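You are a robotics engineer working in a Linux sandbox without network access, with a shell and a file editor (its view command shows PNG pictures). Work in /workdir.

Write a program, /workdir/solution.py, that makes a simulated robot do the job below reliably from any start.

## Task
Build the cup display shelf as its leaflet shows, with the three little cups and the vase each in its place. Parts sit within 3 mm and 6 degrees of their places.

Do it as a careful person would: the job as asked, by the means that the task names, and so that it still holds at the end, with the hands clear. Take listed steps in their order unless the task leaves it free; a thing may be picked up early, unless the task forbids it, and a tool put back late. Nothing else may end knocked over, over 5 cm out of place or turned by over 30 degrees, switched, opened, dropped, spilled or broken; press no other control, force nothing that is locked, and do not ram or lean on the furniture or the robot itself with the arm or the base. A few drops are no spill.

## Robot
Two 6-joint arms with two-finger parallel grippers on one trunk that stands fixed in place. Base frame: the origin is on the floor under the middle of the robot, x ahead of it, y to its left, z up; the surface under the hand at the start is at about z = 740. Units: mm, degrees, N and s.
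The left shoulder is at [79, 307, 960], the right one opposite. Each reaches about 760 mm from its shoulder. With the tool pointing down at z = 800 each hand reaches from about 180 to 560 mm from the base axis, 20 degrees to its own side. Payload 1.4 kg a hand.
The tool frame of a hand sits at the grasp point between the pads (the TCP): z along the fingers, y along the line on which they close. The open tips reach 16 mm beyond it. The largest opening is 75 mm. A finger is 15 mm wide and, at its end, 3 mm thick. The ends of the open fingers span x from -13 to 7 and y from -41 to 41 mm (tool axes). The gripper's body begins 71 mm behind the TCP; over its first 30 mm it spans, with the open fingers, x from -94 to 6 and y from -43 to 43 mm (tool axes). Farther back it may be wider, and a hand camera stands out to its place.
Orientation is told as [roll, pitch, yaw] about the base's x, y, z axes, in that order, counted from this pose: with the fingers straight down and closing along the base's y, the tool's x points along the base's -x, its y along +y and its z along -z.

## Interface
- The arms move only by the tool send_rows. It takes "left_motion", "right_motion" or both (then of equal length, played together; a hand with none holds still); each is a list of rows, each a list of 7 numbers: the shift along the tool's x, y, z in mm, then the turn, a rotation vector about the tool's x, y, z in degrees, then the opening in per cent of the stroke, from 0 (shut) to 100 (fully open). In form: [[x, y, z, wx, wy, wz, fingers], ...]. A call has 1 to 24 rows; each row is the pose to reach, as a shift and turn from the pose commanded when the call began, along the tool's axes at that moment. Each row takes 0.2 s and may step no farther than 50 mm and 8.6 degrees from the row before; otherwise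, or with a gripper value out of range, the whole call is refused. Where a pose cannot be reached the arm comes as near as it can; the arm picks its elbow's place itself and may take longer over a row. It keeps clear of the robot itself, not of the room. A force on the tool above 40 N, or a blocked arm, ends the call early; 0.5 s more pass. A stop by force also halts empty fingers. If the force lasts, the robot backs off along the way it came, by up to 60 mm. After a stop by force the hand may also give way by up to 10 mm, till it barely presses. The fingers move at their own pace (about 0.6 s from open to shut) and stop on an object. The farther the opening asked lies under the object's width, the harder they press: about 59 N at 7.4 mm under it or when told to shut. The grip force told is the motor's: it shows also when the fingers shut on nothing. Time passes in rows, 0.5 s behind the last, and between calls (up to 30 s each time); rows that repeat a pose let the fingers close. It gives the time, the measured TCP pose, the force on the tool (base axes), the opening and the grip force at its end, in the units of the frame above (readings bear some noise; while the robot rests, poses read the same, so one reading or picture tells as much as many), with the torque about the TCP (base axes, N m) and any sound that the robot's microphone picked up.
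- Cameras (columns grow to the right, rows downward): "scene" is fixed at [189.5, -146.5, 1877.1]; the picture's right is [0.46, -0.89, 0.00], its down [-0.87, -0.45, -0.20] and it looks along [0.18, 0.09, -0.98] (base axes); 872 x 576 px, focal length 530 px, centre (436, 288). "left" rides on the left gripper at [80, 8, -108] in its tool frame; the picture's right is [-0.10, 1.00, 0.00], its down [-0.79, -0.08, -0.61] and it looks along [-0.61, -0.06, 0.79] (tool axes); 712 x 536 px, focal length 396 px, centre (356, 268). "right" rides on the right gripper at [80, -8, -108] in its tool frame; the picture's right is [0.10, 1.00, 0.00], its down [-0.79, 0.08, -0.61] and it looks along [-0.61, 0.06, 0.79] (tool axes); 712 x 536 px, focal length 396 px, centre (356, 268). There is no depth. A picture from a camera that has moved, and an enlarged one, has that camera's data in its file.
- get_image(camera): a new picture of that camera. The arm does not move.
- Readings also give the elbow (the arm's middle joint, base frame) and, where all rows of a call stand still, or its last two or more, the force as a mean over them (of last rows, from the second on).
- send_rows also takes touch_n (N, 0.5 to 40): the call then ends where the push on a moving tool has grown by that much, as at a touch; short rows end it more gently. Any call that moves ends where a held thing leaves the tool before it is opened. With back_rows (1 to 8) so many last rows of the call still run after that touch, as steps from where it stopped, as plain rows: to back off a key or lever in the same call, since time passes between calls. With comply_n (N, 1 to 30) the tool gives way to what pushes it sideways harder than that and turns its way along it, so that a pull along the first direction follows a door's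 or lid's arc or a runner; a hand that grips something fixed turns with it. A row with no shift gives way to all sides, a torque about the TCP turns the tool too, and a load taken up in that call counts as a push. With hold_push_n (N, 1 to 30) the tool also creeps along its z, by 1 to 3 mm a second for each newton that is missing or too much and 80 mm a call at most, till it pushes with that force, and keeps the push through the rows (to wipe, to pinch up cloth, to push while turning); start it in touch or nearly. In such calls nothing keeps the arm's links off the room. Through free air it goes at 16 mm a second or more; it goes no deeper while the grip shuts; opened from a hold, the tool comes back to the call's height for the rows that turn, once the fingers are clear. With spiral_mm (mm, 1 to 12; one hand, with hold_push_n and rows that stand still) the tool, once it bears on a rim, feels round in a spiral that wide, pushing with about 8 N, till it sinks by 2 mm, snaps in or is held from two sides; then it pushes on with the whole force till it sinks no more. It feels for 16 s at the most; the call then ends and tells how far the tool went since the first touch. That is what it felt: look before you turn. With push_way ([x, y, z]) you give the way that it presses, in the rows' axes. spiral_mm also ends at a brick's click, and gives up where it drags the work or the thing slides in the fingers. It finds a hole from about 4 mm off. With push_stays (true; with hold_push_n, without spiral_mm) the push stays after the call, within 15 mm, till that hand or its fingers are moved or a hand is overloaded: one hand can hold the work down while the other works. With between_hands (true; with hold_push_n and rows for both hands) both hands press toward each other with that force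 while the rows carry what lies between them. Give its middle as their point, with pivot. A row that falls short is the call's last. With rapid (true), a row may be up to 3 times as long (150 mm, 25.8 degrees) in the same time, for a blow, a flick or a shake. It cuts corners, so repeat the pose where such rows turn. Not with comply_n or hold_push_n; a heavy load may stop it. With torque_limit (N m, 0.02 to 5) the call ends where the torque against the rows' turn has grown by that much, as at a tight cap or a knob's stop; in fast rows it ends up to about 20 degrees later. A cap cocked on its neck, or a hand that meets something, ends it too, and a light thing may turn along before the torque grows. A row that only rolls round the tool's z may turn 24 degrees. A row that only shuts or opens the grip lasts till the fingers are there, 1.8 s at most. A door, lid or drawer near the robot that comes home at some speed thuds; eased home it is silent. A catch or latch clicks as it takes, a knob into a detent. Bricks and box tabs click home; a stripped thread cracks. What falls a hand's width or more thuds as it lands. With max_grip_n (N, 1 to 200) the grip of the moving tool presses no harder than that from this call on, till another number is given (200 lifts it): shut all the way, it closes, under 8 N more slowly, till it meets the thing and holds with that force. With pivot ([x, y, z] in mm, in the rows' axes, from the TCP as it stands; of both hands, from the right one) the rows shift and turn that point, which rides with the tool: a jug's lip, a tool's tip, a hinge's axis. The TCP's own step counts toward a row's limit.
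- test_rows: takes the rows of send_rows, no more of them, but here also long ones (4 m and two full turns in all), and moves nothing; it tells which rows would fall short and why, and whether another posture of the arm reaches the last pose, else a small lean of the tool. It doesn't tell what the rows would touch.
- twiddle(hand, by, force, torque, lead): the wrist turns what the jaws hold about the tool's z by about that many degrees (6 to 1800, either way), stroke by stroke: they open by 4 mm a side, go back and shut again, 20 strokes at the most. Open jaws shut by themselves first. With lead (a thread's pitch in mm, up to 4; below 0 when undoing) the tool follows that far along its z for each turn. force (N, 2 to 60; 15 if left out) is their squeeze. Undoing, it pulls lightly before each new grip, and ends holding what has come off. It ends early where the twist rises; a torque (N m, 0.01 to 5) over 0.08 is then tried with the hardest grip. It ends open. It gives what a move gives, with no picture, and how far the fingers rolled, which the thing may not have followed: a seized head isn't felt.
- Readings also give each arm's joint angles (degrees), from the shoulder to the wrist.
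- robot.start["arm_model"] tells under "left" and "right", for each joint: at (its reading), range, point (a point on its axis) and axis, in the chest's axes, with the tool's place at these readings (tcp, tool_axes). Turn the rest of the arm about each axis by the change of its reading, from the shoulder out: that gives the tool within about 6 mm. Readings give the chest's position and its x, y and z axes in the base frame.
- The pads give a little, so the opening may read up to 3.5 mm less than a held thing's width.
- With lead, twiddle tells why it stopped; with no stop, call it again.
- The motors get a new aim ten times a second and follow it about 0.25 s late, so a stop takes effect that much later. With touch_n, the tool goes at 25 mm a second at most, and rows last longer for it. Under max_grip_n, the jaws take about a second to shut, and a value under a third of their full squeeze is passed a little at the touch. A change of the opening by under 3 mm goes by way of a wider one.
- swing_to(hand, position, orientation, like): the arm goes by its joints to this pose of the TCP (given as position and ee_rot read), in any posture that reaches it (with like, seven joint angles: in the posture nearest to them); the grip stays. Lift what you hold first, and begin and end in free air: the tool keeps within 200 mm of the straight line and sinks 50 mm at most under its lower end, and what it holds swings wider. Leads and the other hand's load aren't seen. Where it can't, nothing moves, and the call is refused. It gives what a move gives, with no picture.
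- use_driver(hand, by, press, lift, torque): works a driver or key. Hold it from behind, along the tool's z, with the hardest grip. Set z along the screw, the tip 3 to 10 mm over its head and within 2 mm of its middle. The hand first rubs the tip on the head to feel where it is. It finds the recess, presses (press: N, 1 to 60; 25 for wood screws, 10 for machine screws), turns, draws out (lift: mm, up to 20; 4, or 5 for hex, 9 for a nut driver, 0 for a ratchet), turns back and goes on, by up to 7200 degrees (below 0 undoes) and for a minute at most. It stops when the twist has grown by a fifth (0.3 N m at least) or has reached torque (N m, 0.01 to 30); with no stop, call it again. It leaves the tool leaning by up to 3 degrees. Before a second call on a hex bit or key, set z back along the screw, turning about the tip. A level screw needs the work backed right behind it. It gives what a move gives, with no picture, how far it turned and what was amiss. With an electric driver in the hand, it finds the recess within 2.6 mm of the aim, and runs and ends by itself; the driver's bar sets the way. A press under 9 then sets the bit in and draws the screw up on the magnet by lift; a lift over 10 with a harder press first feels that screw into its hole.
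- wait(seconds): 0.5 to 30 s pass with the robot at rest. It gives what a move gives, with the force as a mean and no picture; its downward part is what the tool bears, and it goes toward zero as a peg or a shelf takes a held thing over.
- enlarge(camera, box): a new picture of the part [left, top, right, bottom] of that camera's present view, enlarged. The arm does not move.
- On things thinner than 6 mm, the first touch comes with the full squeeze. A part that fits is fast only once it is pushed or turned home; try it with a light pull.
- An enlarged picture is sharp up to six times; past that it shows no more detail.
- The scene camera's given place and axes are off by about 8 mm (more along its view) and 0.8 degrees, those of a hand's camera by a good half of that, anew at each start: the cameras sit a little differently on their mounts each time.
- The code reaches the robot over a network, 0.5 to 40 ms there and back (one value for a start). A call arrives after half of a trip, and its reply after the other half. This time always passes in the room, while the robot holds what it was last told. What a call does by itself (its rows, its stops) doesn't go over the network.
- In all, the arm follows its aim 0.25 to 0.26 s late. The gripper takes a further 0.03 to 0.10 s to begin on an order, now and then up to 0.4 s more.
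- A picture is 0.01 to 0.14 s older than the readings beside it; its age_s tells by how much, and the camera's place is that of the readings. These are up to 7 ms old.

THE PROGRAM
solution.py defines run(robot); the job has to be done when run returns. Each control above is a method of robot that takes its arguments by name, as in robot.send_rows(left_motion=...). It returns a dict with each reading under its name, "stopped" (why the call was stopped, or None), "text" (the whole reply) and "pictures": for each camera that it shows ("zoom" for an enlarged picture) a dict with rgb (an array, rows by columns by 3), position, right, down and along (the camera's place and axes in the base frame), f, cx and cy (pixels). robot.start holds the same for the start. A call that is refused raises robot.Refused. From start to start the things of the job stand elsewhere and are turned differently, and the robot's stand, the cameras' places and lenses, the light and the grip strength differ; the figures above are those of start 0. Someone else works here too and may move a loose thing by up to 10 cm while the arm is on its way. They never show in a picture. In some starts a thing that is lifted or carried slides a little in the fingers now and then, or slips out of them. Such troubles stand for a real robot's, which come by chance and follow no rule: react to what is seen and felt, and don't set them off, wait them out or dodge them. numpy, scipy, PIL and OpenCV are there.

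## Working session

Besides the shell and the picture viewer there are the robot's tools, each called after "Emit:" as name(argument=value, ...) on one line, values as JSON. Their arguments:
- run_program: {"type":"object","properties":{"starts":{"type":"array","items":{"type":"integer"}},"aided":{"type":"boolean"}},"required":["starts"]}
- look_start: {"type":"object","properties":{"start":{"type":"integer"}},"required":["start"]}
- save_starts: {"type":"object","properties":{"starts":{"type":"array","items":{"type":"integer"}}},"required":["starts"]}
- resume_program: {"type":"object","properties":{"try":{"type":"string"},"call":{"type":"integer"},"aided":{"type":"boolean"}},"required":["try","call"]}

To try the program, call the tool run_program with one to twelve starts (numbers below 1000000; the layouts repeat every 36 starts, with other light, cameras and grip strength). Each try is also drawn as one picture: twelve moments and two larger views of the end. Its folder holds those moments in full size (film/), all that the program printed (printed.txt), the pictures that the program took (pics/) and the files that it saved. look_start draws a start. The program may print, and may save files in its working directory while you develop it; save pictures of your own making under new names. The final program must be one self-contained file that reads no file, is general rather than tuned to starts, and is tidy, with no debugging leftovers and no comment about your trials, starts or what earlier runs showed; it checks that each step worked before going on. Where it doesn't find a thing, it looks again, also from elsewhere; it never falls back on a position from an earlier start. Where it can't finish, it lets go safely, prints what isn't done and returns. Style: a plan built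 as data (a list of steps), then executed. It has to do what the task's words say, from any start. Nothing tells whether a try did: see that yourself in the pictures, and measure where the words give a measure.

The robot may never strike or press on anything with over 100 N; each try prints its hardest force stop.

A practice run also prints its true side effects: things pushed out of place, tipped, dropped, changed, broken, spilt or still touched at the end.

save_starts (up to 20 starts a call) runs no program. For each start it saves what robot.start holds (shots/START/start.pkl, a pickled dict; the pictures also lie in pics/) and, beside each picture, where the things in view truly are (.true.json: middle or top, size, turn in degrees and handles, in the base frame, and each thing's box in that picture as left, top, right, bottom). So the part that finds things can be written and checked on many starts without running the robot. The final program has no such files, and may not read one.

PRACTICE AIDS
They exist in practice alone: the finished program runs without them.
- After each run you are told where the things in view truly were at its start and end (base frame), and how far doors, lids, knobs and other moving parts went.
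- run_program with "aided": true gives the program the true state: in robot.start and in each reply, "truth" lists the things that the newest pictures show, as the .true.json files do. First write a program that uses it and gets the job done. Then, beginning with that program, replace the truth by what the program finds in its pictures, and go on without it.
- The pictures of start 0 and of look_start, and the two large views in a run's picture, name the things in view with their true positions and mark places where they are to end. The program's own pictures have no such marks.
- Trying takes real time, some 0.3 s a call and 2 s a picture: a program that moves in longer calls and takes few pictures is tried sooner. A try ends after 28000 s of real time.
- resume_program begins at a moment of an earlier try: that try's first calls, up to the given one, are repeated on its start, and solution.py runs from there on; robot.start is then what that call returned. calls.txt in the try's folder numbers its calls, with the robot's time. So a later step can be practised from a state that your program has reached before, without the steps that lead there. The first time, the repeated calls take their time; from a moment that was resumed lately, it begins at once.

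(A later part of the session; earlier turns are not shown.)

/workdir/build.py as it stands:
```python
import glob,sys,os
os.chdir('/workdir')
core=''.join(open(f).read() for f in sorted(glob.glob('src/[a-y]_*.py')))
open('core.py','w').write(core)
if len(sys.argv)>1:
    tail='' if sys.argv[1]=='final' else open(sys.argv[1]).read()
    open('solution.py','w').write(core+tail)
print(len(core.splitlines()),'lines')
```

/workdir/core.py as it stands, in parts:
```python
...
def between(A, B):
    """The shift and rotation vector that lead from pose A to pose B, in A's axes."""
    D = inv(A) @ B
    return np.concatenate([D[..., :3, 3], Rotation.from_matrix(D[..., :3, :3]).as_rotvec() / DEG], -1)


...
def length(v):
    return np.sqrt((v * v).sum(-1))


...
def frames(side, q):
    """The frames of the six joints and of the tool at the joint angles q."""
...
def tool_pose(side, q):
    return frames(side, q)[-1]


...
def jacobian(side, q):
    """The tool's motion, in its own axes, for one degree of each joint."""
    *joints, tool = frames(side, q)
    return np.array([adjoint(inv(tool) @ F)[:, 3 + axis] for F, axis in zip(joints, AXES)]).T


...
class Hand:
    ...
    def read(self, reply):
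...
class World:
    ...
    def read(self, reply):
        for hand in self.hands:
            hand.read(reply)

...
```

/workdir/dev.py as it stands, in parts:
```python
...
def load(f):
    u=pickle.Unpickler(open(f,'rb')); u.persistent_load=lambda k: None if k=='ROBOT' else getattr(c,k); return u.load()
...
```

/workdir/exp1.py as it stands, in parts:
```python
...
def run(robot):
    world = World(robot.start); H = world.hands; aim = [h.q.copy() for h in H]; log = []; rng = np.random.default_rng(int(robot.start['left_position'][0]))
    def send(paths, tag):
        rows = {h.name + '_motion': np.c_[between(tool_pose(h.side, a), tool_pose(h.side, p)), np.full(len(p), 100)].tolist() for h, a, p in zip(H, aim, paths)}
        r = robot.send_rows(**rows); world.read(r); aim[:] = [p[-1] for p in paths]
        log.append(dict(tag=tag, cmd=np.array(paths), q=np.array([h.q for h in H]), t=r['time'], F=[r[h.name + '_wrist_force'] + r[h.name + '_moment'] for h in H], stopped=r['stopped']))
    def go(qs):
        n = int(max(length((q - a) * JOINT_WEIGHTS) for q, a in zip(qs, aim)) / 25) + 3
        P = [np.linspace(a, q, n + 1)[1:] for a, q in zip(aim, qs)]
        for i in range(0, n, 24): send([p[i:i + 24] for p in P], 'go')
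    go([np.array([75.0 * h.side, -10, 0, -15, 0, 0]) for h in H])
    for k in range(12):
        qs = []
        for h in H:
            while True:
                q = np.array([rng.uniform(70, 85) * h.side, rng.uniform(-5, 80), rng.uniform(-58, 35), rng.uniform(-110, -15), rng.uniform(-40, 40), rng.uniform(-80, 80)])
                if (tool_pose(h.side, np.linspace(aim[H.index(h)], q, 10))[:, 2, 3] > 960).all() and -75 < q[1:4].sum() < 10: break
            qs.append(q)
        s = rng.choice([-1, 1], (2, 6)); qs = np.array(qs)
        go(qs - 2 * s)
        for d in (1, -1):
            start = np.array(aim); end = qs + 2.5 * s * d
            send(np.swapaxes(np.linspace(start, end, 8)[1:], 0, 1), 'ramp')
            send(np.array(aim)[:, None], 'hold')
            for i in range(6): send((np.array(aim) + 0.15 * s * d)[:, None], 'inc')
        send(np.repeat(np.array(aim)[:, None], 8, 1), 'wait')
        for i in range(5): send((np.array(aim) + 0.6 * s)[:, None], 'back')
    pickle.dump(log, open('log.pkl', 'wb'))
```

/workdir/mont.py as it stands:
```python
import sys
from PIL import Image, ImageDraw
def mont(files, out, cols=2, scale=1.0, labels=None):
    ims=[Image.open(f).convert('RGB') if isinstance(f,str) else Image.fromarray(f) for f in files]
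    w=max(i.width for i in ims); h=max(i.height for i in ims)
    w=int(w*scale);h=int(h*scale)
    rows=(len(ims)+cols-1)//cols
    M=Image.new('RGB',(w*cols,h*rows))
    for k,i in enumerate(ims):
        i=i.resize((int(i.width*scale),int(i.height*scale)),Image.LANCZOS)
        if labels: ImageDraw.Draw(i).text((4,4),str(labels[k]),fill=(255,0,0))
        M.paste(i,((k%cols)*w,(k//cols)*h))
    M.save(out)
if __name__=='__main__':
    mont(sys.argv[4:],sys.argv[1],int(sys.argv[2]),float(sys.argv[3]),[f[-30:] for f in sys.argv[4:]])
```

```bash
cd /workdir; cat > j1.py <<'EOF'
from dev import *
np.set_printoptions(precision=2,suppress=True,linewidth=220,sign=' ')
L=pickle.load(open('runs/010_start3/log.pkl','rb'))
idx=[i for i,l in enumerate(L) if l['tag']=='ramp']
for h in (0,):
  for j in (1,2,3):
    print('hand',h,'joint',j+1)
    for i in idx[::2]:
        seg=L[i:i+22]; s=np.sign(seg[2]['cmd'][h,-1,j]-seg[1]['cmd'][h,-1,j])
        r=np.array([l['q'][h,j]-l['cmd'][h,-1,j] for l in seg]); q=np.array([l['q'][h,j] for l in seg])
        print(seg[0]['q'][h,1:4].round(), '%+d'%s, 'r0 %+.2f'%r[0],np.diff(q[:8])*s,'| r %+.2f'%r[8],-np.diff(q[8:17])*s,'|',np.diff(q[16:])*s)
EOF
python j1.py
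```

```text
hand 0 joint 2
[ 48. -38. -63.] -1 r0 +1.90 [-0.01  0.04  0.24  0.03 -0.02  0.25  0.2 ] | r -1.43 [ 0.04 -0.02  0.06  0.04  0.23 -0.03  0.58  0.04] | [ 0.06  0.1   0.04 -0.01  0.1 ]
[  1.   0. -66.] +1 r0 -0.81 [ 0.05  0.18  0.04  0.28 -0.06  0.35  0.3 ] | r +1.02 [ 0.07  0.17  0.1   0.27  0.07  0.02  0.02  0.05] | [-0.03 -0.    0.    0.6   0.55]
[ 30. -44. -30.] +1 r0 -1.16 [-0.02 -0.06 -0.09  0.29  0.07  0.93 -0.11] | r +1.66 [ 0.13  0.07  0.57  0.09 -0.06  0.18 -0.   -0.01] | [-0.74  0.12 -0.06  0.04  0.63]
[ 27.  -9. -72.] +1 r0 -1.28 [-0.01  0.3  -0.01  0.19  0.1   0.18  0.12] | r +1.77 [ 0.26  0.11  0.23  0.14  0.29  0.15  0.17 -0.07] | [-0.01 -0.04  0.08  0.01  0.22]
[ 36. -49. -36.] -1 r0 +1.22 [ 0.04  0.02  0.3   0.37  0.01  0.14 -0.03] | r -1.76 [ 0.05 -0.01  0.13  0.32  0.13  0.44  0.35 -0.06] | [-0.11 -0.09 -0.01 -0.19  0.86]
[ 35. -45. -30.] -1 r0 +2.25 [ 0.24 -0.12  0.03  0.87  0.06 -0.02  0.1 ] | r -0.81 [-0.11  0.07  0.06  0.01  0.05  0.34  0.15  0.15] | [-0.02 -0.03  0.08 -0.    0.12]
[  1.  25. -73.] -1 r0 +1.24 [-0.    0.1   0.06  0.28  0.11  0.12  0.04] | r -0.84 [ 0.01  0.02  0.23  0.04  0.37  0.3   0.07  0.03] | [ 0.02  0.09  0.02  0.67  0.68]
[ 12. -10. -38.] -1 r0 +1.36 [-0.    0.16  0.66  0.   -0.05  0.14  0.01] | r -1.06 [ 0.14  0.16 -0.06  0.41  0.09  0.23  0.09  0.02] | [-0.02  0.04 -0.    0.18  0.54]
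[ 20. -36. -35.] -1 r0 +1.14 [ 0.03 -0.13  0.22 -0.08  0.32  0.08  0.02] | r -1.41 [ 0.05  0.02  0.67 -0.06  0.08 -0.02  0.54 -0.07] | [ 0.05  0.03  0.03 -0.    0.49]
[ 64. -46. -92.] -1 r0 +1.39 [ 0.    0.14 -0.12  0.08  0.05 -0.02  0.2 ] | r -1.31 [ 0.08 -0.03  0.13  0.06 -0.04 -0.01  0.2  -0.01] | [-0.02  0.13 -0.04  0.1   0.03]
[ -2.  17. -22.] +1 r0 -0.74 [ 0.01  0.06  0.37  0.05 -0.06  0.31  0.02] | r +0.73 [-0.03  0.02  0.08  0.32  0.02  0.37  0.07  0.08] | [ 0.02  0.09  0.41  0.59  0.41]
[ 12.   5. -39.] +1 r0 -1.05 [ 0.01  0.02  0.3   0.35 -0.06 -0.06  0.27] | r +1.14 [-0.01 -0.    0.28  0.19 -0.05  0.46  0.01  0.02] | [-0.01 -0.02  0.02  0.3   0.41]
hand 0 joint 3
[ 48. -38. -63.] +1 r0 -0.91 [-0.04  0.06  0.4   0.09 -0.11  0.11  0.28] | r +0.68 [-0.22  0.01  0.12  0.09 -0.04 -0.18  0.88  0.05] | [ 0.1   0.54  0.25  0.61  0.81]
[  1.   0. -66.] -1 r0 +1.16 [ 0.08  0.31  0.03  0.29 -0.1   0.39  0.38] | r -0.76 [ 0.02  0.3   0.15  0.27  0.01 -0.04 -0.1   0.07] | [-0.12 -0.02 -0.04  0.8   0.47]
[ 30. -44. -30.] +1 r0 -0.38 [ 0.07  1.16  0.25 -0.37  0.47  0.12  0.16] | r -0.42 [-0.15 -0.11  0.05 -0.02  0.1  -0.12  0.67  0.12] | [ 2.13  0.    0.28  0.74  0.42]
[ 27.  -9. -72.] -1 r0 +1.33 [-0.02  0.47  0.02  0.19  0.16  0.15  0.21] | r -1.01 [ 0.35  0.21 -0.01  0.16  0.3   0.33  0.29 -0.09] | [-0.08 -0.09  0.41  0.68  0.29]
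[ 36. -49. -36.] +1 r0 -0.22 [ 0.06  0.14  0.45  0.54 -0.02  0.14 -0.1 ] | r +1.96 [ 0.15 -0.05 -0.2   0.63  0.34  0.64  0.32 -0.1 ] | [ 0.4  -0.01  0.57 -0.22  1.42]
[ 35. -45. -30.] -1 r0 -0.69 [-0.1   0.37  0.08 -0.02 -0.08  0.09 -0.12] | r -1.46 [ 0.19  1.67 -0.04 -0.02  0.04  0.15  0.06  0.  ] | [ 0.11  0.27  0.09  0.8   0.55]
[  1.  25. -73.] -1 r0 +0.59 [ 0.05  0.06  0.12  0.31  0.01  0.01  0.25] | r -0.93 [ 0.05  0.18  0.1   0.45  0.01 -0.08  0.13  0.02] | [ 0.05 -0.1   0.15  0.26  0.39]
[ 12. -10. -38.] -1 r0 +0.59 [ 0.12 -0.   -0.04  0.01  0.13  0.18  0.61] | r -0.82 [ 0.08 -0.13  0.46  0.05  0.26  0.08  0.06  0.03] | [ 0.13 -0.03  0.1   0.21  0.91]
[ 20. -36. -35.] -1 r0 +0.84 [ 0.06  0.91 -0.33  0.2   0.02 -0.1   0.89] | r +0.29 [ 0.1   0.42 -0.06  0.23 -0.1   0.09 -0.13  0.17] | [-0.02  0.28  0.23  0.94  0.25]
[ 64. -46. -92.] +1 r0 -0.02 [ 0.16  0.1  -0.15  0.08  0.1   0.04  0.32] | r +0.68 [ 0.17 -0.07  0.26  0.12 -0.29 -0.11  0.24 -0.06] | [-0.09  0.14  0.04  0.17 -0.01]
[ -2.  17. -22.] +1 r0 -0.56 [-0.05  0.25  0.08  0.22  0.16  0.14  0.09] | r +0.98 [ 0.02 -0.02  0.23  0.1   0.58  0.02  0.07  0.1 ] | [ 0.05 -0.03  0.51  0.33  0.8 ]
[ 12.   5. -39.] -1 r0 +1.27 [ 0.02  0.05  0.31  0.57 -0.05 -0.15  0.24] | r -0.64 [-0.05  0.    0.35  0.08 -0.04  0.59  0.03  0.05] | [-0.01 -0.03 -0.06  0.78  0.43]
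hand 0 joint 4
[ 48. -38. -63.] -1 r0 +1.22 [-0.03  0.04  0.49  0.09 -0.09  0.34  0.11] | r -0.76 [ 0.04  0.03  0.05  0.08 -0.03 -0.06  0.79  0.15] | [ 0.03  0.37  0.06  0.76  0.88]
[  1.   0. -66.] -1 r0 +1.22 [ 0.35  0.07  0.04  0.07  0.11 -0.    0.11] | r -1.13 [ 0.06  0.13 -0.01  0.21  0.26  0.33  0.36 -0.02] | [ 0.09  0.02  0.09  0.25  0.7 ]
[ 30. -44. -30.] -1 r0 +1.03 [ 0.14  0.79  0.5  -0.11  0.37  0.22  0.07] | r -0.52 [-0.12  0.26  0.14  0.23  0.23 -0.04  0.52  0.09] | [ 0.62  0.35  0.4   0.81  0.34]
[ 27.  -9. -72.] -1 r0 +1.02 [ 0.29  0.03  0.62  0.01 -0.08  0.18 -0.04] | r -0.80 [ 0.2   0.07  0.04  0.19  0.12 -0.05  0.01  0.07] | [ 0.04  0.1  -0.03  0.44  0.61]
[ 36. -49. -36.] +1 r0 -0.74 [ 0.04  0.06 -0.09  0.02  0.66  0.31  0.07] | r +0.03 [ 0.26  0.04  0.26 -0.04 -0.11  0.27 -0.04  0.1 ] | [-0.14  0.16  0.35  0.84  0.22]
[ 35. -45. -30.] -1 r0 +1.95 [ 0.59 -0.19  0.    1.08  0.06  0.01  0.1 ] | r -0.45 [ 0.03 -0.03  0.15  0.08  0.05  0.38  0.18  0.09] | [-0.08 -0.04  0.5   0.85  0.25]
[  1.  25. -73.] -1 r0 +1.32 [-0.03  0.58  0.03  0.26  0.19  0.21  0.07] | r -0.58 [ 0.11  0.14  0.1  -0.07  0.12  0.47  0.35  0.06] | [ 0.    0.22  0.29  0.55  0.77]
[ 12. -10. -38.] -1 r0 +1.31 [ 0.02  0.46  0.51  0.06  0.05 -0.01  0.03] | r -0.56 [ 0.19  0.16 -0.17  0.28  0.18  0.24  0.03  0.27] | [-0.06  0.12  0.7   0.66  0.46]
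[ 20. -36. -35.] +1 r0 -1.05 [ 0.11  0.77 -0.09  0.27 -0.07  0.1   0.54] | r +0.45 [ 0.37  0.37  0.08  0.23 -0.13  0.11 -0.04  0.16] | [ 0.05  0.24  0.21  0.86  0.27]
[ 64. -46. -92.] -1 r0 +0.72 [ 0.24 -0.03 -0.06 -0.    0.13  0.43  0.21] | r -0.53 [ 0.06 -0.05  0.2   0.06  0.12 -0.21  0.23 -0.06] | [-0.07  0.1   0.13  0.09  0.21]
[ -2.  17. -22.] -1 r0 +0.42 [ 0.14  0.16 -0.07  0.51 -0.01  0.08  0.39] | r -1.02 [ 0.15  0.15  0.21  0.17  0.6  -0.02  0.13  0.1 ] | [ 0.01  0.45  0.65  0.4   0.61]
[ 12.   5. -39.] +1 r0 -0.96 [ 0.13  0.03  0.18  0.58  0.09 -0.13  0.17] | r +0.73 [ 0.06 -0.    0.36  0.08  0.07  0.33  0.08  0.02] | [-0.   -0.03  0.2   0.84  0.49]
```

```bash
cd /workdir; cat > j2.py <<'EOF'
from dev import *
np.set_printoptions(precision=2,suppress=True,linewidth=220,sign=' ')
L=pickle.load(open('runs/010_start3/log.pkl','rb'))
def tau(side,q,F):
    T=c.tool_pose(side,q); J=c.jacobian(side,q); R=T[:3,:3]
    return (J[:3].T@(R.T@F[:3]))/1000/c.DEG+J[3:].T@(R.T@F[3:])
for h,side in ((0,1),(1,-1)):
    S=[l for l in L if l['tag']!='go']
    r=np.array([l['q'][h]-l['cmd'][h,-1] for l in S]); t=np.array([tau(side,l['q'][h],np.array(l['F'][h])) for l in S]); q=np.array([l['q'][h] for l in S])
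    for j in range(6):
        A=np.c_[r[:,j],np.ones(len(r))]; k=np.linalg.lstsq(A,t[:,j],rcond=None)[0]; print(h,j+1,'tau = %.3f r + %.2f'%tuple(k),'res %.2f of %.2f'%((A@k-t[:,j]).std(),t[:,j].std()))
idx=[i for i,l in enumerate(L) if l['tag']=='ramp']
for i in (idx[4],idx[10]):
  for l in L[i:i+22]:
    h=0; e=c.between(c.tool_pose(1,l['cmd'][h,-1]),c.tool_pose(1,l['q'][h]))
    print(l['tag'].ljust(5),'%.1f'%l['t'],'aim',l['cmd'][h,-1],'r',l['q'][h]-l['cmd'][h,-1],'tau',tau(1,l['q'][h],np.array(l['F'][h])))
  print()
EOF
python j2.py
```

```text
0 1 tau = 1.111 r + 0.05 res 0.40 of 0.55
0 2 tau = 0.104 r + 0.21 res 0.93 of 0.94
0 3 tau = 1.444 r + -0.17 res 1.14 of 1.62
0 4 tau = 0.080 r + 0.08 res 1.28 of 1.28
0 5 tau = 0.074 r + 0.01 res 0.24 of 0.25
0 6 tau = 0.024 r + 0.01 res 0.11 of 0.11
1 1 tau = 0.992 r + -0.01 res 0.59 of 0.69
1 2 tau = 0.311 r + 0.03 res 0.93 of 1.00
1 3 tau = 0.774 r + 0.11 res 1.19 of 1.32
1 4 tau = -0.204 r + -0.01 res 1.11 of 1.13
1 5 tau = 0.045 r + 0.02 res 0.30 of 0.30
1 6 tau = 0.104 r + -0.00 res 0.09 of 0.12
ramp  64.8 aim [ 77.28  31.15 -43.24 -31.08   9.71  53.68] r [-0.34 -1.16 -0.38  1.03  0.84  0.79] tau [-0.89 -0.74 -0.07  0.39 -0.29  0.05]
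hold  65.6 aim [ 77.28  31.15 -43.24 -31.08   9.71  53.68] r [-0.34 -1.18 -0.32  0.89  0.7   0.51] tau [-0.37 -0.88 -0.42  0.05 -0.09  0.03]
inc   66.3 aim [ 77.43  31.3  -43.09 -31.23   9.56  53.53] r [-0.42 -1.39  0.69  0.25  0.71  0.63] tau [-0.54 -1.82 -1.74 -1.   -0.17  0.22]
inc   67.1 aim [ 77.58  31.45 -42.94 -31.38   9.41  53.38] r [-0.44 -1.63  0.8  -0.1   0.86  0.66] tau [-0.45 -1.46 -1.21 -0.56 -0.11  0.11]
inc   67.8 aim [ 77.73  31.6  -42.79 -31.53   9.26  53.23] r [-0.27 -1.49  0.28  0.16  0.52  0.56] tau [-0.73 -0.19  0.62  0.91 -0.23 -0.07]
inc   68.5 aim [ 77.88  31.75 -42.64 -31.68   9.11  53.08] r [-0.43 -1.57  0.6  -0.05  0.78  0.54] tau [-0.65 -1.41 -1.08 -0.43 -0.18  0.13]
inc   69.4 aim [ 78.03  31.9  -42.49 -31.83   8.96  52.93] r [-0.36 -0.79  0.58 -0.13  0.64  0.47] tau [-0.05  0.72  1.26  1.11  0.04 -0.1 ]
inc   70.1 aim [ 78.18  32.05 -42.34 -31.98   8.81  52.78] r [-0.23 -1.05  0.59 -0.04  0.4   0.52] tau [-0.08 -1.4  -1.27 -0.66 -0.01  0.16]
ramp  72.2 aim [ 72.28  26.15 -48.24 -26.08  14.71  58.68] r [ 0.3   1.66 -0.42 -0.52 -0.86 -0.61] tau [ 0.07  0.82 -0.19 -0.82 -0.02  0.04]
hold  72.9 aim [ 72.28  26.15 -48.24 -26.08  14.71  58.68] r [ 0.31  1.53 -0.27 -0.64 -0.71 -0.57] tau [ 0.15 -0.98 -2.12 -2.17 -0.    0.29]
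inc   73.6 aim [ 72.13  26.   -48.39 -25.93  14.86  58.83] r [ 0.37  1.61 -0.01 -0.52 -0.78 -0.6 ] tau [ 0.49 -0.2  -1.12 -1.37  0.13  0.16]
inc   74.5 aim [ 71.98  25.85 -48.54 -25.78  15.01  58.98] r [ 0.41  1.19  0.09 -0.53 -0.8  -0.59] tau [ 0.3   0.5   0.13 -0.19  0.06 -0.06]
inc   75.2 aim [ 71.83  25.7  -48.69 -25.63  15.16  59.13] r [ 0.49  1.25  0.26 -0.45 -1.05 -0.59] tau [ 0.65 -0.14 -0.97 -1.2   0.16  0.11]
inc   76.0 aim [ 71.68  25.55 -48.84 -25.48  15.31  59.28] r [ 0.43  1.46  0.32 -0.37 -1.01 -0.62] tau [ 0.52  0.38  0.01 -0.25  0.13 -0.02]
inc   76.8 aim [ 71.53  25.4  -48.99 -25.33  15.46  59.43] r [ 0.51  1.43  0.59 -0.56 -1.03 -0.75] tau [-0.05  0.92 -0.02 -0.68 -0.05  0.08]
inc   77.6 aim [ 71.38  25.25 -49.14 -25.18  15.61  59.58] r [ 0.37  1.58  0.07 -0.19 -0.92 -0.74] tau [ 0.84  1.9   1.29  0.42  0.23 -0.12]
wait  79.8 aim [ 71.38  25.25 -49.14 -25.18  15.61  59.58] r [ 0.27  1.59 -0.05 -0.11 -0.47 -0.43] tau [ 0.43  1.66  0.95  0.13  0.08 -0.08]
back  80.6 aim [ 71.98  25.85 -48.54 -25.78  15.01  58.98] r [-0.02  0.25  1.48 -0.12  0.02  0.1 ] tau [ 0.11  0.31 -0.41 -0.72  0.01  0.11]
back  81.3 aim [ 72.58  26.45 -47.94 -26.38  14.41  58.38] r [-0.3  -0.23  0.88  0.13  0.35  0.5 ] tau [-0.65 -1.57 -2.37 -2.05 -0.17  0.37]
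back  82.1 aim [ 73.18  27.05 -47.34 -26.98  13.81  57.78] r [-0.17 -0.88  0.57  0.33  0.48  0.52] tau [ 0.1  -0.82 -1.31 -1.13  0.04  0.23]
back  82.8 aim [ 73.78  27.65 -46.74 -27.58  13.21  57.18] r [-0.26 -1.44  0.7   0.12  0.8   0.52] tau [-0.27 -1.32 -1.32 -0.81 -0.09  0.19]
back  83.5 aim [ 74.38  28.25 -46.14 -28.18  12.61  56.58] r [-0.06 -1.41  0.52  0.38  0.42  0.27] tau [ 0.33  0.15  0.95  1.14  0.14 -0.13]

ramp  138.6 aim [ 74.85  32.99 -44.17 -32.06  19.61  -8.51] r [-0.39  2.25 -0.69  1.95  0.76  0.59] tau [-0.28  1.42  1.18  0.59 -0.15  0.13]
hold  139.3 aim [ 74.85  32.99 -44.17 -32.06  19.61  -8.51] r [-0.38  2.   -0.59  1.36  0.63  0.49] tau [-0.9   0.39 -0.73 -1.16 -0.32  0.06]
inc   140.1 aim [ 75.    32.84 -44.32 -32.21  19.46  -8.66] r [-0.31  2.28 -0.81  1.7   0.46  0.65] tau [-0.47  1.17  0.62  0.06 -0.22  0.1 ]
inc   140.9 aim [ 75.15  32.69 -44.47 -32.36  19.31  -8.81] r [-0.47  2.4  -0.73  1.85  0.62  0.56] tau [-0.53  1.25  0.57 -0.06 -0.27  0.11]
inc   141.8 aim [ 75.3   32.54 -44.62 -32.51  19.16  -8.96] r [-0.45  1.68 -0.57  0.91  0.48  0.37] tau [-1.15 -0.84 -2.07 -2.06 -0.34  0.03]
inc   142.6 aim [ 75.45  32.39 -44.77 -32.66  19.01  -9.11] r [-0.35  1.77 -0.33  1.    0.53  0.4 ] tau [-0.98  0.08 -0.87 -1.13 -0.34  0.1 ]
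inc   143.4 aim [ 75.6   32.24 -44.92 -32.81  18.86  -9.26] r [-0.45  1.94 -0.28  1.14  0.61  0.36] tau [-0.67  0.08 -0.71 -0.92 -0.22  0.06]
inc   144.2 aim [ 75.75  32.09 -45.07 -32.96  18.71  -9.41] r [-0.24  1.98 -0.01  1.19  0.34  0.41] tau [ 0.03  1.72  0.8  -0.09 -0.11  0.12]
ramp  146.1 aim [ 69.85  37.99 -39.17 -27.06  24.61  -3.51] r [ 0.21 -0.81 -1.46 -0.45 -1.05 -0.74] tau [-0.34 -1.08 -0.66 -0.12 -0.   -0.05]
hold  146.8 aim [ 69.85  37.99 -39.17 -27.06  24.61  -3.51] r [ 0.21 -0.92 -1.27 -0.42 -0.79 -0.66] tau [ 0.33 -0.92 -0.73 -0.31  0.16 -0.06]
inc   147.7 aim [ 69.7   38.14 -39.02 -26.91  24.76  -3.36] r [ 0.39 -1.    0.25 -0.6  -1.   -0.81] tau [ 0.29 -0.1   0.54  0.73  0.1  -0.13]
inc   148.4 aim [ 69.55  38.29 -38.87 -26.76  24.91  -3.21] r [ 0.46 -1.09  0.06 -0.6  -1.05 -0.79] tau [ 0.98  0.55  1.69  1.63  0.22 -0.07]
inc   149.2 aim [ 69.4   38.44 -38.72 -26.61  25.06  -3.06] r [ 0.3  -1.23 -0.12 -0.67 -0.9  -0.74] tau [ 0.71 -0.41 -0.08  0.16  0.21 -0.1 ]
inc   149.9 aim [ 69.25  38.59 -38.57 -26.46  25.21  -2.91] r [ 0.32 -1.33 -0.23 -0.77 -0.78 -0.77] tau [ 0.93  0.15  0.92  1.    0.22 -0.12]
inc   150.7 aim [ 69.1   38.74 -38.42 -26.31  25.36  -2.76] r [ 0.37 -1.14 -0.23 -0.54 -0.89 -0.76] tau [ 0.71  0.31  1.07  1.04  0.16 -0.06]
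inc   151.5 aim [ 68.95  38.89 -38.27 -26.16  25.51  -2.61] r [ 0.3  -1.14 -0.31 -0.51 -1.03 -0.7 ] tau [ 0.75 -0.19  1.1   1.41  0.21 -0.09]
wait  153.6 aim [ 68.95  38.89 -38.27 -26.16  25.51  -2.61] r [ 0.3  -0.99 -0.31 -0.42 -0.97 -0.6 ] tau [ 0.78  0.3   0.95  0.91  0.17 -0.07]
back  154.3 aim [ 69.55  38.29 -38.87 -26.76  24.91  -3.21] r [-0.2  -0.37  0.18  0.26 -0.37 -0.01] tau [ 1.17  1.22  2.34  1.98  0.19 -0.05]
back  155.1 aim [ 70.15  37.69 -39.47 -27.36  24.31  -3.81] r [-0.47  0.26  0.51  0.9   0.22  0.37] tau [ 0.12  1.68  2.08  1.43 -0.18  0.04]
back  155.8 aim [ 70.75  37.09 -40.07 -27.96  23.71  -4.41] r [-0.25  0.79  1.01  1.01  0.69  0.57] tau [-0.16  0.92  0.84  0.43 -0.16  0.09]
back  156.6 aim [ 71.35  36.49 -40.67 -28.56  23.11  -5.01] r [-0.34  1.39  0.81  0.76  0.76  0.55] tau [-0.03  1.09  0.83  0.31 -0.09  0.08]
back  157.3 aim [ 71.95  35.89 -41.27 -29.16  22.51  -5.61] r [-0.37  1.87  0.86  1.11  0.67  0.76] tau [-0.29  1.16  0.78  0.24 -0.2   0.08]
```

```bash
cd /workdir; grep -n "def read_q" -A12 kin.py; grep -n "def q" -A8 kin.py; cat > j3.py <<'EOF'
from dev import *
np.set_printoptions(precision=2,suppress=True,linewidth=220,sign=' ')
for f in ('runs/007_start3/log.pkl','runs/007_start4/log.pkl'):
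    L=[l for l in pickle.load(open(f,'rb')) if 'qr' in l]
    d=np.array([l['q']-l['qr'] for l in L]); print(d.mean(0),d.std(0),np.abs(d).max(0))
for l in L[:22]: print(l['tag'],l['qr'],l['q']-l['qr'],l['qr']-l['cmd'][-1])
EOF
python j3.py; head -c 1500 runs/010_start3/calls.txt
```

```text
32:def read_q(r,h):
33-    q=r[h+'_joint angles']; s=SIDE[h]
34-    return np.array([-s*q[0],q[1],q[3]-90,q[4]-90,s*(q[5]-90),s*q[6]])
35-def cam_pose(p):
36-    T=np.eye(4); R=np.array([p['right'],p['down'],p['along']]).T; U,_,V=np.linalg.svd(R); T[:3,:3]=U@V; T[:3,3]=p['position']; return T
37-def delta(A,B):
38-    D=inv(A)@B
39-    return np.r_[D[:3,3],Ro.from_matrix(D[:3,:3]).as_rotvec(degrees=True)]
40-def twist(v):
41-    T=np.eye(4); T[:3,:3]=Ro.from_rotvec(v[3:],degrees=True).as_matrix(); T[:3,3]=v[:3]; return T
42-class Arm:
43-    def __init__(s,robot,h):
44-        s.robot=robot; s.h=h; s.r=robot.start; s.cmd=read_pose(s.r,h); s.g=100
62:    def q(s): return ik(s.h,read_pose(s.r,s.h))
63-def tool(x,y,z,yaw=0,tilt=0,side=0):
64-    return tr(x,y,z)@rz(yaw)@ry(-tilt)@rx(side)@DOWN
[ 0. -0.  0.  0.  0. -0.] [ 0.03  0.05  0.07  0.06  0.05  0.04] [ 0.08  0.11  0.15  0.16  0.1   0.11]
[ 0.    0.   -0.01  0.01 -0.   -0.  ] [ 0.03  0.05  0.07  0.07  0.04  0.04] [ 0.08  0.11  0.22  0.14  0.1   0.1 ]
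dither1 [ 12.8  14.4  21.5 -56.9 -11.9 -28.5] [-0.04  0.01 -0.08  0.08 -0.02 -0.02] [ 0.09 -0.03  0.33 -0.    0.28 -0.07]
dither2 [ 12.7  14.6  21.3 -56.9 -12.2 -28.5] [-0.01 -0.03 -0.01 -0.03 -0.   -0.04] [-0.01  0.17  0.13 -0.   -0.02 -0.07]
creep [ 12.8  14.6  21.3 -56.9 -12.1 -28.4] [ 0.02  0.02 -0.03  0.01  0.01  0.01] [-0.21  0.17  0.13 -0.45 -0.37 -0.52]
creep [ 12.9  14.6  21.3 -56.9 -12.  -28.4] [-0.04  0.06 -0.1   0.12 -0.02  0.05] [-0.26  0.17  0.13 -0.6  -0.42 -0.67]
creep [ 13.   14.6  21.3 -56.8 -12.  -28.1] [-0.02  0.02 -0.08  0.03 -0.01  0.  ] [-0.31  0.17  0.13 -0.65 -0.57 -0.52]
creep [ 13.2  14.6  21.3 -56.8 -12.  -28.1] [-0.01  0.03 -0.09  0.01  0.02  0.09] [-0.26  0.17  0.13 -0.8  -0.72 -0.67]
creep [ 13.2  14.6  21.3 -56.6 -11.6 -27.8] [ 0.02 -0.04 -0.03 -0.07  0.03  0.01] [-0.41  0.17  0.13 -0.75 -0.47 -0.52]
creep [ 13.4  14.6  21.3 -56.6 -11.5 -27.6] [ 0.01  0.   -0.02 -0.01 -0.03 -0.02] [-0.36  0.17  0.13 -0.9  -0.52 -0.47]
creep [ 13.6  14.6  21.3 -56.6 -11.6 -27.6] [ 0.   -0.01 -0.01 -0.01  0.07 -0.01] [-0.31  0.17  0.13 -1.05 -0.77 -0.62]
creep [ 13.8  14.6  21.3 -55.8 -11.3 -27.4] [-0.03 -0.01 -0.04  0.02 -0.01 -0.06] [-0.26  0.17  0.13 -0.4  -0.62 -0.57]
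dither1 [ 37.3  25.   -8.1 -31.7 -21.1 -54.2] [ 0.06  0.1  -0.05  0.09  0.    0.  ] [-0.03 -0.31  0.52 -0.31  0.25  0.01]
dither2 [ 37.3  25.6  -8.4 -31.5 -21.1 -54.3] [ 0.    0.01 -0.08  0.07  0.01  0.03] [-0.03  0.29  0.22 -0.11  0.25 -0.09]
creep [ 37.5  25.6  -8.4 -31.4 -21.1 -54.3] [ 0.01 -0.02  0.03 -0.1   0.    0.02] [-0.13  0.29  0.22 -0.46 -0.2   0.46]
creep [ 37.6  25.6  -8.4 -31.4 -21.1 -54.4] [-0.05 -0.06  0.08 -0.11 -0.01  0.08] [-0.18  0.29  0.22 -0.61 -0.35  0.51]
creep [ 37.7  25.6  -8.4 -31.3 -21.1 -54.6] [ 0.02  0.07 -0.2   0.11  0.01 -0.02] [-0.23  0.29  0.22 -0.66 -0.5   0.46]
creep [ 37.9  25.6  -8.4 -31.3 -21.1 -54.8] [-0.04 -0.   -0.02  0.01  0.01 -0.04] [-0.18  0.29  0.22 -0.81 -0.65  0.41]
creep [ 37.9  25.6  -8.4 -31.3 -20.8 -54.9] [-0.05  0.02 -0.06  0.06 -0.07  0.05] [-0.33  0.29  0.22 -0.96 -0.5   0.46]
creep [ 37.9  25.6  -8.4 -30.9 -20.7 -55. ] [-0.02 -0.02  0.01 -0.04  0.09  0.01] [-0.48  0.29  0.22 -0.71 -0.55  0.51]
creep [ 38.2  25.6  -8.4 -30.6 -20.6 -55.3] [-0.03  0.05 -0.14  0.11 -0.    0.01] [-0.33  0.29  0.22 -0.56 -0.6   0.36]
creep [ 38.3  25.6  -8.4 -30.6 -20.6 -55.5] [-0.   -0.03 -0.01  0.03  0.03  0.1 ] [-0.38  0.29  0.22 -0.71 -0.75  0.31]
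dither1 [ 19.9  45.3 -31.8 -14.5  -0.   11. ] [-0.01 -0.06 -0.02  0.07 -0.01 -0.09] [ 0.11 -0.47  0.38 -0.08 -0.16  0.07]
dither2 [ 19.9  46.  -32.1 -14.4   0.2  10.9] [-0.02 -0.03 -0.01 -0.05 -0.09 -0.08] [ 0.11  0.23  0.08  0.02  0.04 -0.03]
1 5.4 s send_rows
2 6.7 s send_rows
3 12.0 s send_rows
4 14.1 s send_rows
5 14.8 s send_rows
6 15.8 s send_rows
7 16.5 s send_rows
8 17.4 s send_rows
9 18.3 s send_rows
10 19.0 s send_rows
11 19.9 s send_rows
12 21.9 s send_rows
13 22.6 s send_rows
14 23.5 s send_rows
15 24.2 s send_rows
16 24.9 s send_rows
17 25.7 s send_rows
18 26.7 s send_rows
19 27.6 s send_rows
20 29.7 s send_rows
21 30.6 s send_rows
22 31.4 s send_rows
23 32.2 s send_rows
24 33.0 s send_rows
25 33.9 s send_rows
26 38.2 s send_rows
27 40.2 s send_rows
28 40.9 s send_rows
29 41.6 s send_rows
30 42.4 s send_rows
31 43.1 s send_rows
32 43.9 s send_rows
33 44.6 s send_rows
34 45.4 s send_rows
35 47.4 s send_rows
36 48.1 s send_rows
37 48.9 s send_rows
38 49.6 s send_rows
39 50.4 s send_rows
40 51.2 s send_rows
41 51.9 s send_rows
42 52.6 s send_rows
43 54.8 s send_rows
44 55.5 s send_rows
45 56.3 s send_rows
46 57.0 s send_rows
47 57.8 s send_rows
48 58.6 s send_rows
49 62.9 s send_rows
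50 64.8 s send_rows
51 65.6 s send_rows
52 66.3 s send_rows
53 67.1 s send_rows
54 67.8 s send_rows
55 68.5 s send_rows
56 69.4 s send_rows
57 70.1 s send_rows
58 72.2 s send_rows
59 72.9 s send_rows
60 73.6 s send_rows
61 74.5 s send_rows
62 75.2 s send_rows
63 76.0 s send_rows
64 76.8 s send_rows
65 77.6 s send_rows
66 79.8 s send_rows
67 80.6 s send_rows
68 81.3 s send_rows
69 82.1 s send_rows
70 82.8 s send_rows
71 83.5 s send_rows
72 87.5 s send_rows
73 89.4 s send_rows
74 90.2 s send_rows
75 90.9 s send_rows
76 91.7 s s
```

```bash
cd /workdir; cat > j4.py <<'EOF'
from dev import *
np.set_printoptions(precision=2,suppress=True,linewidth=220,sign=' ',floatmode='fixed')
L=pickle.load(open('runs/010_start3/log.pkl','rb'))
idx=[i for i,l in enumerate(L) if l['tag']=='ramp']
for h,side in ((0,1),(1,-1)):
    for i in idx[::2]:
        seg=L[i:i+22]; s=np.sign(seg[2]['cmd'][h,-1]-seg[1]['cmd'][h,-1]); r=np.array([l['q'][h]-l['cmd'][h,-1] for l in seg]); q=seg[0]['q'][h]
        a,b=r[2:8].mean(0),r[10:16].mean(0); F=c.frames(side,q); reach=c.length((F[4][:3,3]-F[0][:3,3])[:2])
        print(q.round().astype(int),'reach %3.0f'%reach,'mid',(a+b)/2,'half',(b-a)*s/2,'rough',np.r_[r[2:8]-a,r[10:16]-b].std(0)[1:4])
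    print()
EOF
python j4.py
```

```text
[ 79  48 -38 -63  -9  39] reach 527 mid [-0.01  0.21  0.11  0.07  0.11 -0.00] half [ 0.33  1.86  1.10  1.10  0.54  0.54] rough [ 0.12  0.19  0.17]
[ 77   1   0 -66   7 -27] reach 339 mid [-0.08  0.13  0.13  0.07  0.09  0.03] half [ 0.27  0.88  0.80  1.10  0.47  0.61] rough [ 0.11  0.17  0.17]
[ 77  30 -44 -30  11  54] reach 427 mid [ 0.04  0.05  0.40 -0.21 -0.14 -0.04] half [ 0.39  1.37 -0.18  0.23  0.79  0.61] rough [ 0.24  0.18  0.13]
[ 71  27  -9 -72  -4 -49] reach 452 mid [-0.03  0.08  0.26 -0.08 -0.08 -0.04] half [ 0.30  1.34  0.83  0.77  0.68  0.47] rough [ 0.08  0.13  0.17]
[ 82  36 -49 -36   2 -39] reach 458 mid [-0.01 -0.25  0.95 -0.37 -0.18  0.00] half [ 0.33  1.40  0.75  0.40  0.61  0.53] rough [ 0.19  0.36  0.22]
[ 74  35 -45 -30  20  -8] reach 451 mid [-0.01  0.43 -0.28  0.34 -0.22 -0.15] half [ 0.37  1.58 -0.18  0.96  0.73  0.61] rough [ 0.20  0.24  0.26]
[ 85   1  25 -73 -11  73] reach 325 mid [ 0.11  0.25 -0.09  0.19 -0.00 -0.11] half [ 0.25  1.07  0.74  0.73  0.69  0.49] rough [ 0.11  0.11  0.13]
[ 74  12 -10 -38  30  32] reach 366 mid [-0.02  0.11 -0.01  0.18 -0.10 -0.05] half [ 0.34  1.04  0.80  0.69  0.72  0.40] rough [ 0.14  0.15  0.14]
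[ 69  20 -36 -35  36  30] reach 385 mid [ 0.04  0.12  0.38 -0.22 -0.28 -0.10] half [ 0.38  1.33  0.03  0.27  0.77  0.46] rough [ 0.15  0.26  0.17]
[ 75  64 -46 -92 -10 -78] reach 580 mid [-0.06  0.07  0.35  0.02 -0.05  0.03] half [ 0.29  1.70  0.59  0.82  0.61  0.51] rough [ 0.19  0.24  0.17]
[ 78  -2  17 -22  29 -55] reach 272 mid [ 0.03  0.03  0.21 -0.18 -0.14 -0.23] half [ 0.39  0.81  0.73  0.46  0.86  0.53] rough [ 0.10  0.12  0.16]
[ 81  12   5 -39  -9  13] reach 354 mid [-0.14  0.06  0.22 -0.04  0.13  0.09] half [ 0.41  1.13  0.91  0.72  0.81  0.64] rough [ 0.12  0.17  0.14]

[-84  26 -52 -40  13   6] reach 400 mid [-0.01  0.08  0.33  0.07 -0.06 -0.01] half [ 0.27  1.35  0.77  0.99  0.68  0.63] rough [ 0.15  0.39  0.24]
[-83  18 -26 -46 -41  32] reach 398 mid [ 0.02  0.16 -0.04  0.24  0.14 -0.05] half [ 0.34  1.36  0.81  0.76  0.72  0.70] rough [ 0.11  0.20  0.18]
[-75  26 -22 -39 -24  21] reach 426 mid [ 0.07  0.08  0.14  0.08  0.09  0.06] half [ 0.40  1.37  0.47  0.65  0.62  0.66] rough [ 0.09  0.16  0.13]
[-81  18 -16 -23  -7  12] reach 376 mid [ 0.11  0.13  0.14  0.04  0.03  0.02] half [ 0.34  1.10  0.64  0.47  0.53  0.60] rough [ 0.18  0.17  0.16]
[-81  26 -30 -24  35  71] reach 410 mid [ 0.12  0.20  0.06  0.17 -0.09 -0.05] half [ 0.35  1.21  0.40  0.45  0.55  0.56] rough [ 0.17  0.19  0.20]
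[-76   4 -56 -16  17 -44] reach 212 mid [ 0.05  0.09 -0.38  0.11 -0.02  0.09] half [ 0.41  0.39  0.39  0.61  0.48  0.52] rough [ 0.27  0.64  0.26]
[-68  31  -9 -66 -14 -32] reach 458 mid [ 0.09  0.33  0.08 -0.12  0.14  0.15] half [ 0.34  1.44  0.73  0.65  0.46  0.69] rough [ 0.15  0.11  0.18]
[-76  50 -47 -56 -25  33] reach 530 mid [ 0.07  0.57 -0.27  0.08  0.06  0.09] half [ 0.33  1.51  0.08  0.77  0.64  0.69] rough [ 0.18  0.23  0.19]
[-69   2 -45 -27  11  32] reach 242 mid [ 0.05  0.23 -0.08  0.05 -0.09  0.02] half [ 0.36  0.95 -0.04  1.04  0.52  0.68] rough [ 0.16  0.15  0.16]
[-79   9 -34 -46 -16 -35] reach 329 mid [ 0.17  0.10 -0.01 -0.10 -0.04  0.05] half [ 0.37  0.90  0.33  0.60  0.44  0.71] rough [ 0.19  0.29  0.23]
[-68  26 -37 -26 -24  46] reach 411 mid [ 0.05  0.35 -0.22  0.27  0.07  0.09] half [ 0.38  1.36  0.32  0.63  0.60  0.60] rough [ 0.15  0.41  0.12]
[-70  37 -53 -30  10 -24] reach 453 mid [ 0.04  0.83 -1.20  0.91 -0.04  0.04] half [ 0.36  1.27 -0.32 -0.02  0.54  0.66] rough [ 0.30  0.67  0.32]
```

```bash
cd /workdir; python - <<'EOF'
s=open('exp1.py').read()
a=s.index('    for k in range(12):')
s=s[:a]+'''    qs = np.array([[75, 30, -44, -30, 10, 30], [-75, 58, -50, -60, 10, 30.]])
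    go(qs)
    for name, v in (('q6', [0, 0, 0, 0, 0, .3]), ('q3', [0, 0, .3, 0, 0, 0]), ('q2', [0, .4, 0, 0, 0, 0]), ('q4', [0, 0, 0, .3, 0, 0]), ('sing', [0, -.25, .5, -.25, 0, 0]), ('all', [.15, .15, .15, -.15, -.15, -.15])):
        for d, n in ((1, 12), (-1, 12)) if name != 'q6' else ((1, 5), (-1, 5)):
            for i in range(n): send((np.array(aim) + d * np.array(v))[:, None], name)
    pickle.dump(log, open('log.pkl', 'wb'))
'''
s=s.replace("/ 25) + 3","/ 16) + 3")
open('exp2.py','w').write(s)
EOF
python build.py exp2.py
```

```text
1907 lines
```

Emit:
run_program(starts=[3])

```text
start 3: the program ran to its end; ended at 117 s after 134 calls; force stops 0; side effects: none; picture: runs/011_start3/film.png
truly, at the start (base frame, mm): shelf plinth middle [381.0, 5.0, 751.0], turned -86.0 degrees; short upright middle [374.0, 362.0, 783.0], turned -87.0 degrees; short upright middle [377.0, 312.0, 783.0], turned -87.0 degrees; tall upright middle [454.0, 367.0, 817.0], turned -87.0 degrees; short upright middle [459.0, 267.0, 783.0], turned -87.0 degrees; tall upright middle [457.0, 317.0, 817.0], turned -87.0 degrees; short upright middle [462.0, 217.0, 783.0], turned -87.0 degrees; four-slot board middle [567.0, 155.0, 746.0], turned -84.0 degrees; three-slot board middle [530.0, -53.0, 746.0], turned -71.0 degrees; long top board middle [327.0, -277.0, 746.0], turned 113.0 degrees; end crest middle [507.0, 431.0, 760.0], turned 78.0 degrees; end crest middle [282.0, 316.0, 760.0], turned 179.0 degrees; thimble cup middle [543.0, -373.0, 756.0], turned 46.0 degrees; little vase middle [448.0, -403.0, 781.0], turned -37.0 degrees; thimble cup middle [271.0, -109.0, 756.0], turned 163.0 degrees; thimble cup middle [434.0, -226.0, 756.0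], turned 91.0 degrees
truly, at the end (base frame, mm): shelf plinth middle [381.0, 5.0, 751.0], turned -86.0 degrees; short upright middle [374.0, 362.0, 783.0], turned -87.0 degrees; short upright middle [377.0, 312.0, 783.0], turned -87.0 degrees; tall upright middle [454.0, 367.0, 817.0], turned -87.0 degrees; short upright middle [459.0, 267.0, 783.0], turned -87.0 degrees; tall upright middle [457.0, 317.0, 817.0], turned -87.0 degrees; short upright middle [462.0, 217.0, 783.0], turned -87.0 degrees; four-slot board middle [567.0, 155.0, 746.0], turned -84.0 degrees; three-slot board middle [530.0, -53.0, 746.0], turned -71.0 degrees; long top board middle [327.0, -277.0, 746.0], turned 113.0 degrees; end crest middle [507.0, 431.0, 760.0], turned 78.0 degrees; end crest middle [282.0, 316.0, 760.0], turned 179.0 degrees; thimble cup middle [543.0, -373.0, 756.0], turned 46.0 degrees; little vase middle [448.0, -403.0, 781.0], turned -37.0 degrees; thimble cup middle [271.0, -109.0, 756.0], turned 163.0 degrees; thimble cup middle [434.0, -226.0, 756.0], turned 91.0 degrees
```

```bash
cd /workdir; cat > j5.py <<'EOF'
from dev import *
np.set_printoptions(precision=1,suppress=True,linewidth=260,sign=' ',floatmode='fixed')
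L=pickle.load(open('runs/011_start3/log.pkl','rb'))
for h in (0,1):
  for tag in ('q6','q3','q2','q4','sing','all'):
    S=[l for l in L if l['tag']==tag]; r=np.array([l['q'][h]-l['cmd'][h,-1] for l in S])
    for j in (1,2,3): print(h,tag.ljust(4),'r%d'%(j+1),r[:,j])
    print()
EOF
python j5.py
```

```text
0 q6   r2 [-0.9 -0.8 -0.9 -0.9 -0.8 -0.9 -0.9 -0.8 -0.8 -0.8]
0 q6   r3 [ 0.6  0.4  0.6  0.5  0.3  0.5  0.5  0.4  0.3  0.4]
0 q6   r4 [ 0.7  0.8  0.6  0.4  0.5  0.3  0.3  0.4  0.4  0.4]

0 q3   r2 [-0.8 -1.0 -0.9 -1.0 -0.9 -0.9 -0.9 -0.9 -0.9 -0.9 -0.9 -0.9 -0.8 -0.9 -0.8 -0.8 -0.8 -0.7 -0.8 -0.6 -0.7 -0.5 -0.4 -0.6]
0 q3   r3 [ 0.4  0.6  0.3  0.2 -0.1  0.4  0.9  0.6  0.6  0.4  0.8  0.6  0.9  0.7  0.9  1.0  1.3  0.3  0.7  0.0  0.5 -0.6 -0.4  0.0]
0 q3   r4 [ 0.2 -0.1 -0.0 -0.2 -0.1 -0.1 -0.3 -0.3 -0.3 -0.2 -0.3 -0.1 -0.1 -0.2 -0.1 -0.1 -0.1  0.1 -0.1  0.1 -0.0  0.2  0.3  0.2]

0 q2   r2 [-1.0 -1.2 -1.8 -1.5 -1.2 -1.6 -1.2 -1.5 -1.6 -0.5 -1.1 -1.4 -1.0 -0.6 -0.2  0.2  0.6  0.9  1.3  1.2  1.3  1.3  1.3  0.9]
0 q2   r3 [ 0.0 -0.2  0.2 -0.0  0.1  0.1  0.2  0.2  0.2 -0.4 -0.2 -0.3 -0.3  0.3 -0.1 -0.2 -0.2 -0.0 -0.1  0.1  0.1  0.2  0.0  0.1]
0 q2   r4 [ 0.1  0.4  0.0  0.2  0.2  0.2  0.1  0.2  0.2  0.2  0.0  0.1  0.1  0.0  0.1  0.3  0.3  0.2  0.2  0.3  0.3  0.3  0.4  0.3]

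0 q4   r2 [ 0.8  0.7  0.7  0.8  0.3  0.4  0.4  0.3  0.3  0.2  0.4  0.4  0.4  0.4  0.2  0.3  0.3  0.2  0.2  0.3  0.3  0.2  0.3  0.4]
0 q4   r3 [ 0.2  0.5  0.5  0.2  1.2  1.0  1.0  1.1  1.1  1.1  0.7  0.8  0.7  0.8  0.3  0.2  0.2  0.5  0.6  0.3  0.4  0.5  0.2  0.2]
0 q4   r4 [-0.1 -0.5 -0.6 -0.6 -1.1 -0.9 -0.8 -1.2 -0.6 -0.8 -0.5 -0.8 -0.5 -0.2  0.1  0.5  0.7  0.6  0.8  0.6  0.9  1.1  0.9  1.2]

0 sing r2 [ 0.5  0.8  1.1  1.2  1.3  1.3  1.4  1.3  1.5  1.5  1.5  1.2  1.0  0.8  0.5  0.3 -0.0 -0.2 -0.5 -0.7 -0.9 -1.2 -1.3 -1.7]
0 sing r3 [-0.1 -0.7 -1.3 -1.0 -0.8 -0.3 -0.7 -0.6 -1.0 -0.9 -0.9 -0.5 -0.0  0.5  1.0  1.1  0.8  0.8  1.1  1.2  1.4  1.1  1.0  1.6]
0 sing r4 [ 1.3  1.6  1.9  1.5  1.2  0.9  1.0  1.1  1.2  1.2  1.2  1.0  0.7  0.5  0.2  0.1 -0.4 -0.5 -0.7 -0.7 -0.7 -0.7 -0.5 -0.8]

0 all  r2 [-1.8 -2.0 -2.1 -2.1 -1.9 -2.0 -1.9 -1.2 -1.3 -1.4 -1.5 -1.4 -1.2 -0.8 -0.8 -0.6 -0.5 -0.4 -0.1  0.1  0.1  0.3  0.4  0.6]
0 all  r3 [ 1.4  1.3  1.2  1.0  0.6  0.7  0.4  0.4  0.1  0.4  0.3 -0.0  0.1 -0.1 -0.2 -0.1  0.1  0.4  0.1 -0.2  0.2  0.2  0.4  0.1]
0 all  r4 [-0.6 -0.6 -0.4 -0.2  0.1  0.0  0.2  0.3  0.6  0.4  0.5  0.7  0.5  0.4  0.3  0.2  0.1 -0.1 -0.0  0.3  0.0 -0.1 -0.0  0.1]

1 q6   r2 [-1.2 -1.2 -1.2 -1.1 -1.1 -1.1 -1.2 -1.2 -1.2 -1.2]
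1 q6   r3 [ 0.5  0.5  0.6  0.4  0.5  0.4  0.5  0.6  0.6  0.6]
1 q6   r4 [ 0.7  0.3  0.2  0.3  0.1  0.2  0.1  0.0  0.0  0.1]

1 q3   r2 [-1.1 -1.0 -1.1 -1.0 -1.1 -1.1 -1.0 -0.9 -0.9 -0.9 -0.8 -0.9 -0.9 -1.0 -1.0 -0.9 -1.0 -0.9 -0.9 -1.0 -1.0 -0.8 -0.8 -0.8]
1 q3   r3 [ 0.1  0.7  0.8  0.3  0.2  0.0  0.3 -0.2  0.4  0.2 -0.2  0.5  0.6  1.0  0.4  0.2  0.6 -0.3  0.0  0.4  0.0 -0.4 -0.2 -0.0]
1 q3   r4 [ 0.2 -0.1 -0.4 -0.3 -0.4 -0.5 -0.4 -0.2 -0.3 -0.3 -0.2 -0.3 -0.2 -0.3 -0.2  0.0 -0.0  0.2  0.2  0.0 -0.0  0.0  0.1  0.2]

1 q2   r2 [-1.2 -1.5 -1.9 -1.5 -1.7 -1.5 -1.3 -1.2 -0.9 -1.2 -1.7 -2.1 -1.6 -0.9 -0.5 -0.0  0.3  0.6  1.0  1.4  1.8  2.0  2.2  2.0]
1 q2   r3 [ 0.0  0.1  1.4  0.8  0.9  0.8  0.4 -0.2 -1.0 -0.6  0.2  0.5  0.4  0.0 -0.1 -0.5 -0.3 -0.1 -0.4 -0.8 -1.0 -0.7 -0.5 -0.3]
1 q2   r4 [ 0.1  0.2 -0.4 -0.3 -0.5 -0.4 -0.4 -0.2  0.7  0.7  0.2 -0.0  0.0  0.2  0.2  0.5  0.4  0.2  0.5  0.7  0.8  0.9  0.8  0.6]

1 q4   r2 [ 1.7  1.6  1.4  1.4  1.5  1.4  1.4  1.3  1.3  1.5  1.3  1.4  1.3  1.3  1.2  1.3  1.3  1.2  1.2  1.2  1.1  1.1  1.2  1.2]
1 q4   r3 [ 0.0 -0.1  0.3  0.0  0.1  0.5  0.6  0.7  0.7  0.3  0.6  0.5  0.6  0.3  0.6 -0.0 -0.1 -0.5 -0.4  0.7  0.8  0.4  0.2  0.1]
1 q4   r4 [ 0.2  0.1 -0.3 -0.3 -0.4 -0.7 -1.0 -0.9 -0.7 -0.6 -0.5 -0.6 -0.3  0.2  0.3  0.7  0.9  1.2  1.0  0.4  0.6  0.9  0.9  1.2]

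1 sing r2 [ 1.4  1.7  2.0  2.2  2.3  2.3  2.4  2.6  2.4  2.5  2.5  2.2  1.9  1.7  1.4  1.0  0.8  0.5  0.2 -0.0 -0.3 -0.5 -0.8 -1.1]
1 sing r3 [-0.3 -0.9 -1.5 -1.6 -1.4 -1.5 -1.5 -1.9 -1.3 -1.6 -1.8 -1.1 -0.5 -0.1  0.4  1.2  0.2  0.5  1.0  0.1  0.6  0.4  0.6  0.5]
1 sing r4 [ 1.3  1.6  1.5  1.6  1.5  1.5  1.6  1.7  1.4  1.5  1.6  1.4  1.0  0.8  0.5  0.1 -0.1 -0.2 -0.5 -0.2 -0.4 -0.0 -0.2 -0.3]

1 all  r2 [-1.1 -1.4 -1.2 -1.4 -1.6 -1.6 -1.2 -1.4 -1.5 -1.3 -1.3 -1.7 -1.6 -1.4 -1.2 -0.9 -0.8 -0.6 -0.4 -0.2  0.1 -0.0  0.2  0.5]
1 all  r3 [ 0.1  0.3 -0.1  0.5  0.4  0.1  0.2  0.1  0.0  0.1 -0.3  0.0  0.3  0.4  0.1 -0.4 -0.3 -0.6 -0.6 -0.5 -0.7 -0.1 -0.2 -0.3]
1 all  r4 [-0.0 -0.0  0.3  0.0  0.1  0.2  0.2  0.3  0.4  0.3  0.6  0.5  0.2  0.1  0.2  0.3  0.3  0.5  0.5  0.3  0.7  0.2  0.2  0.3]
```

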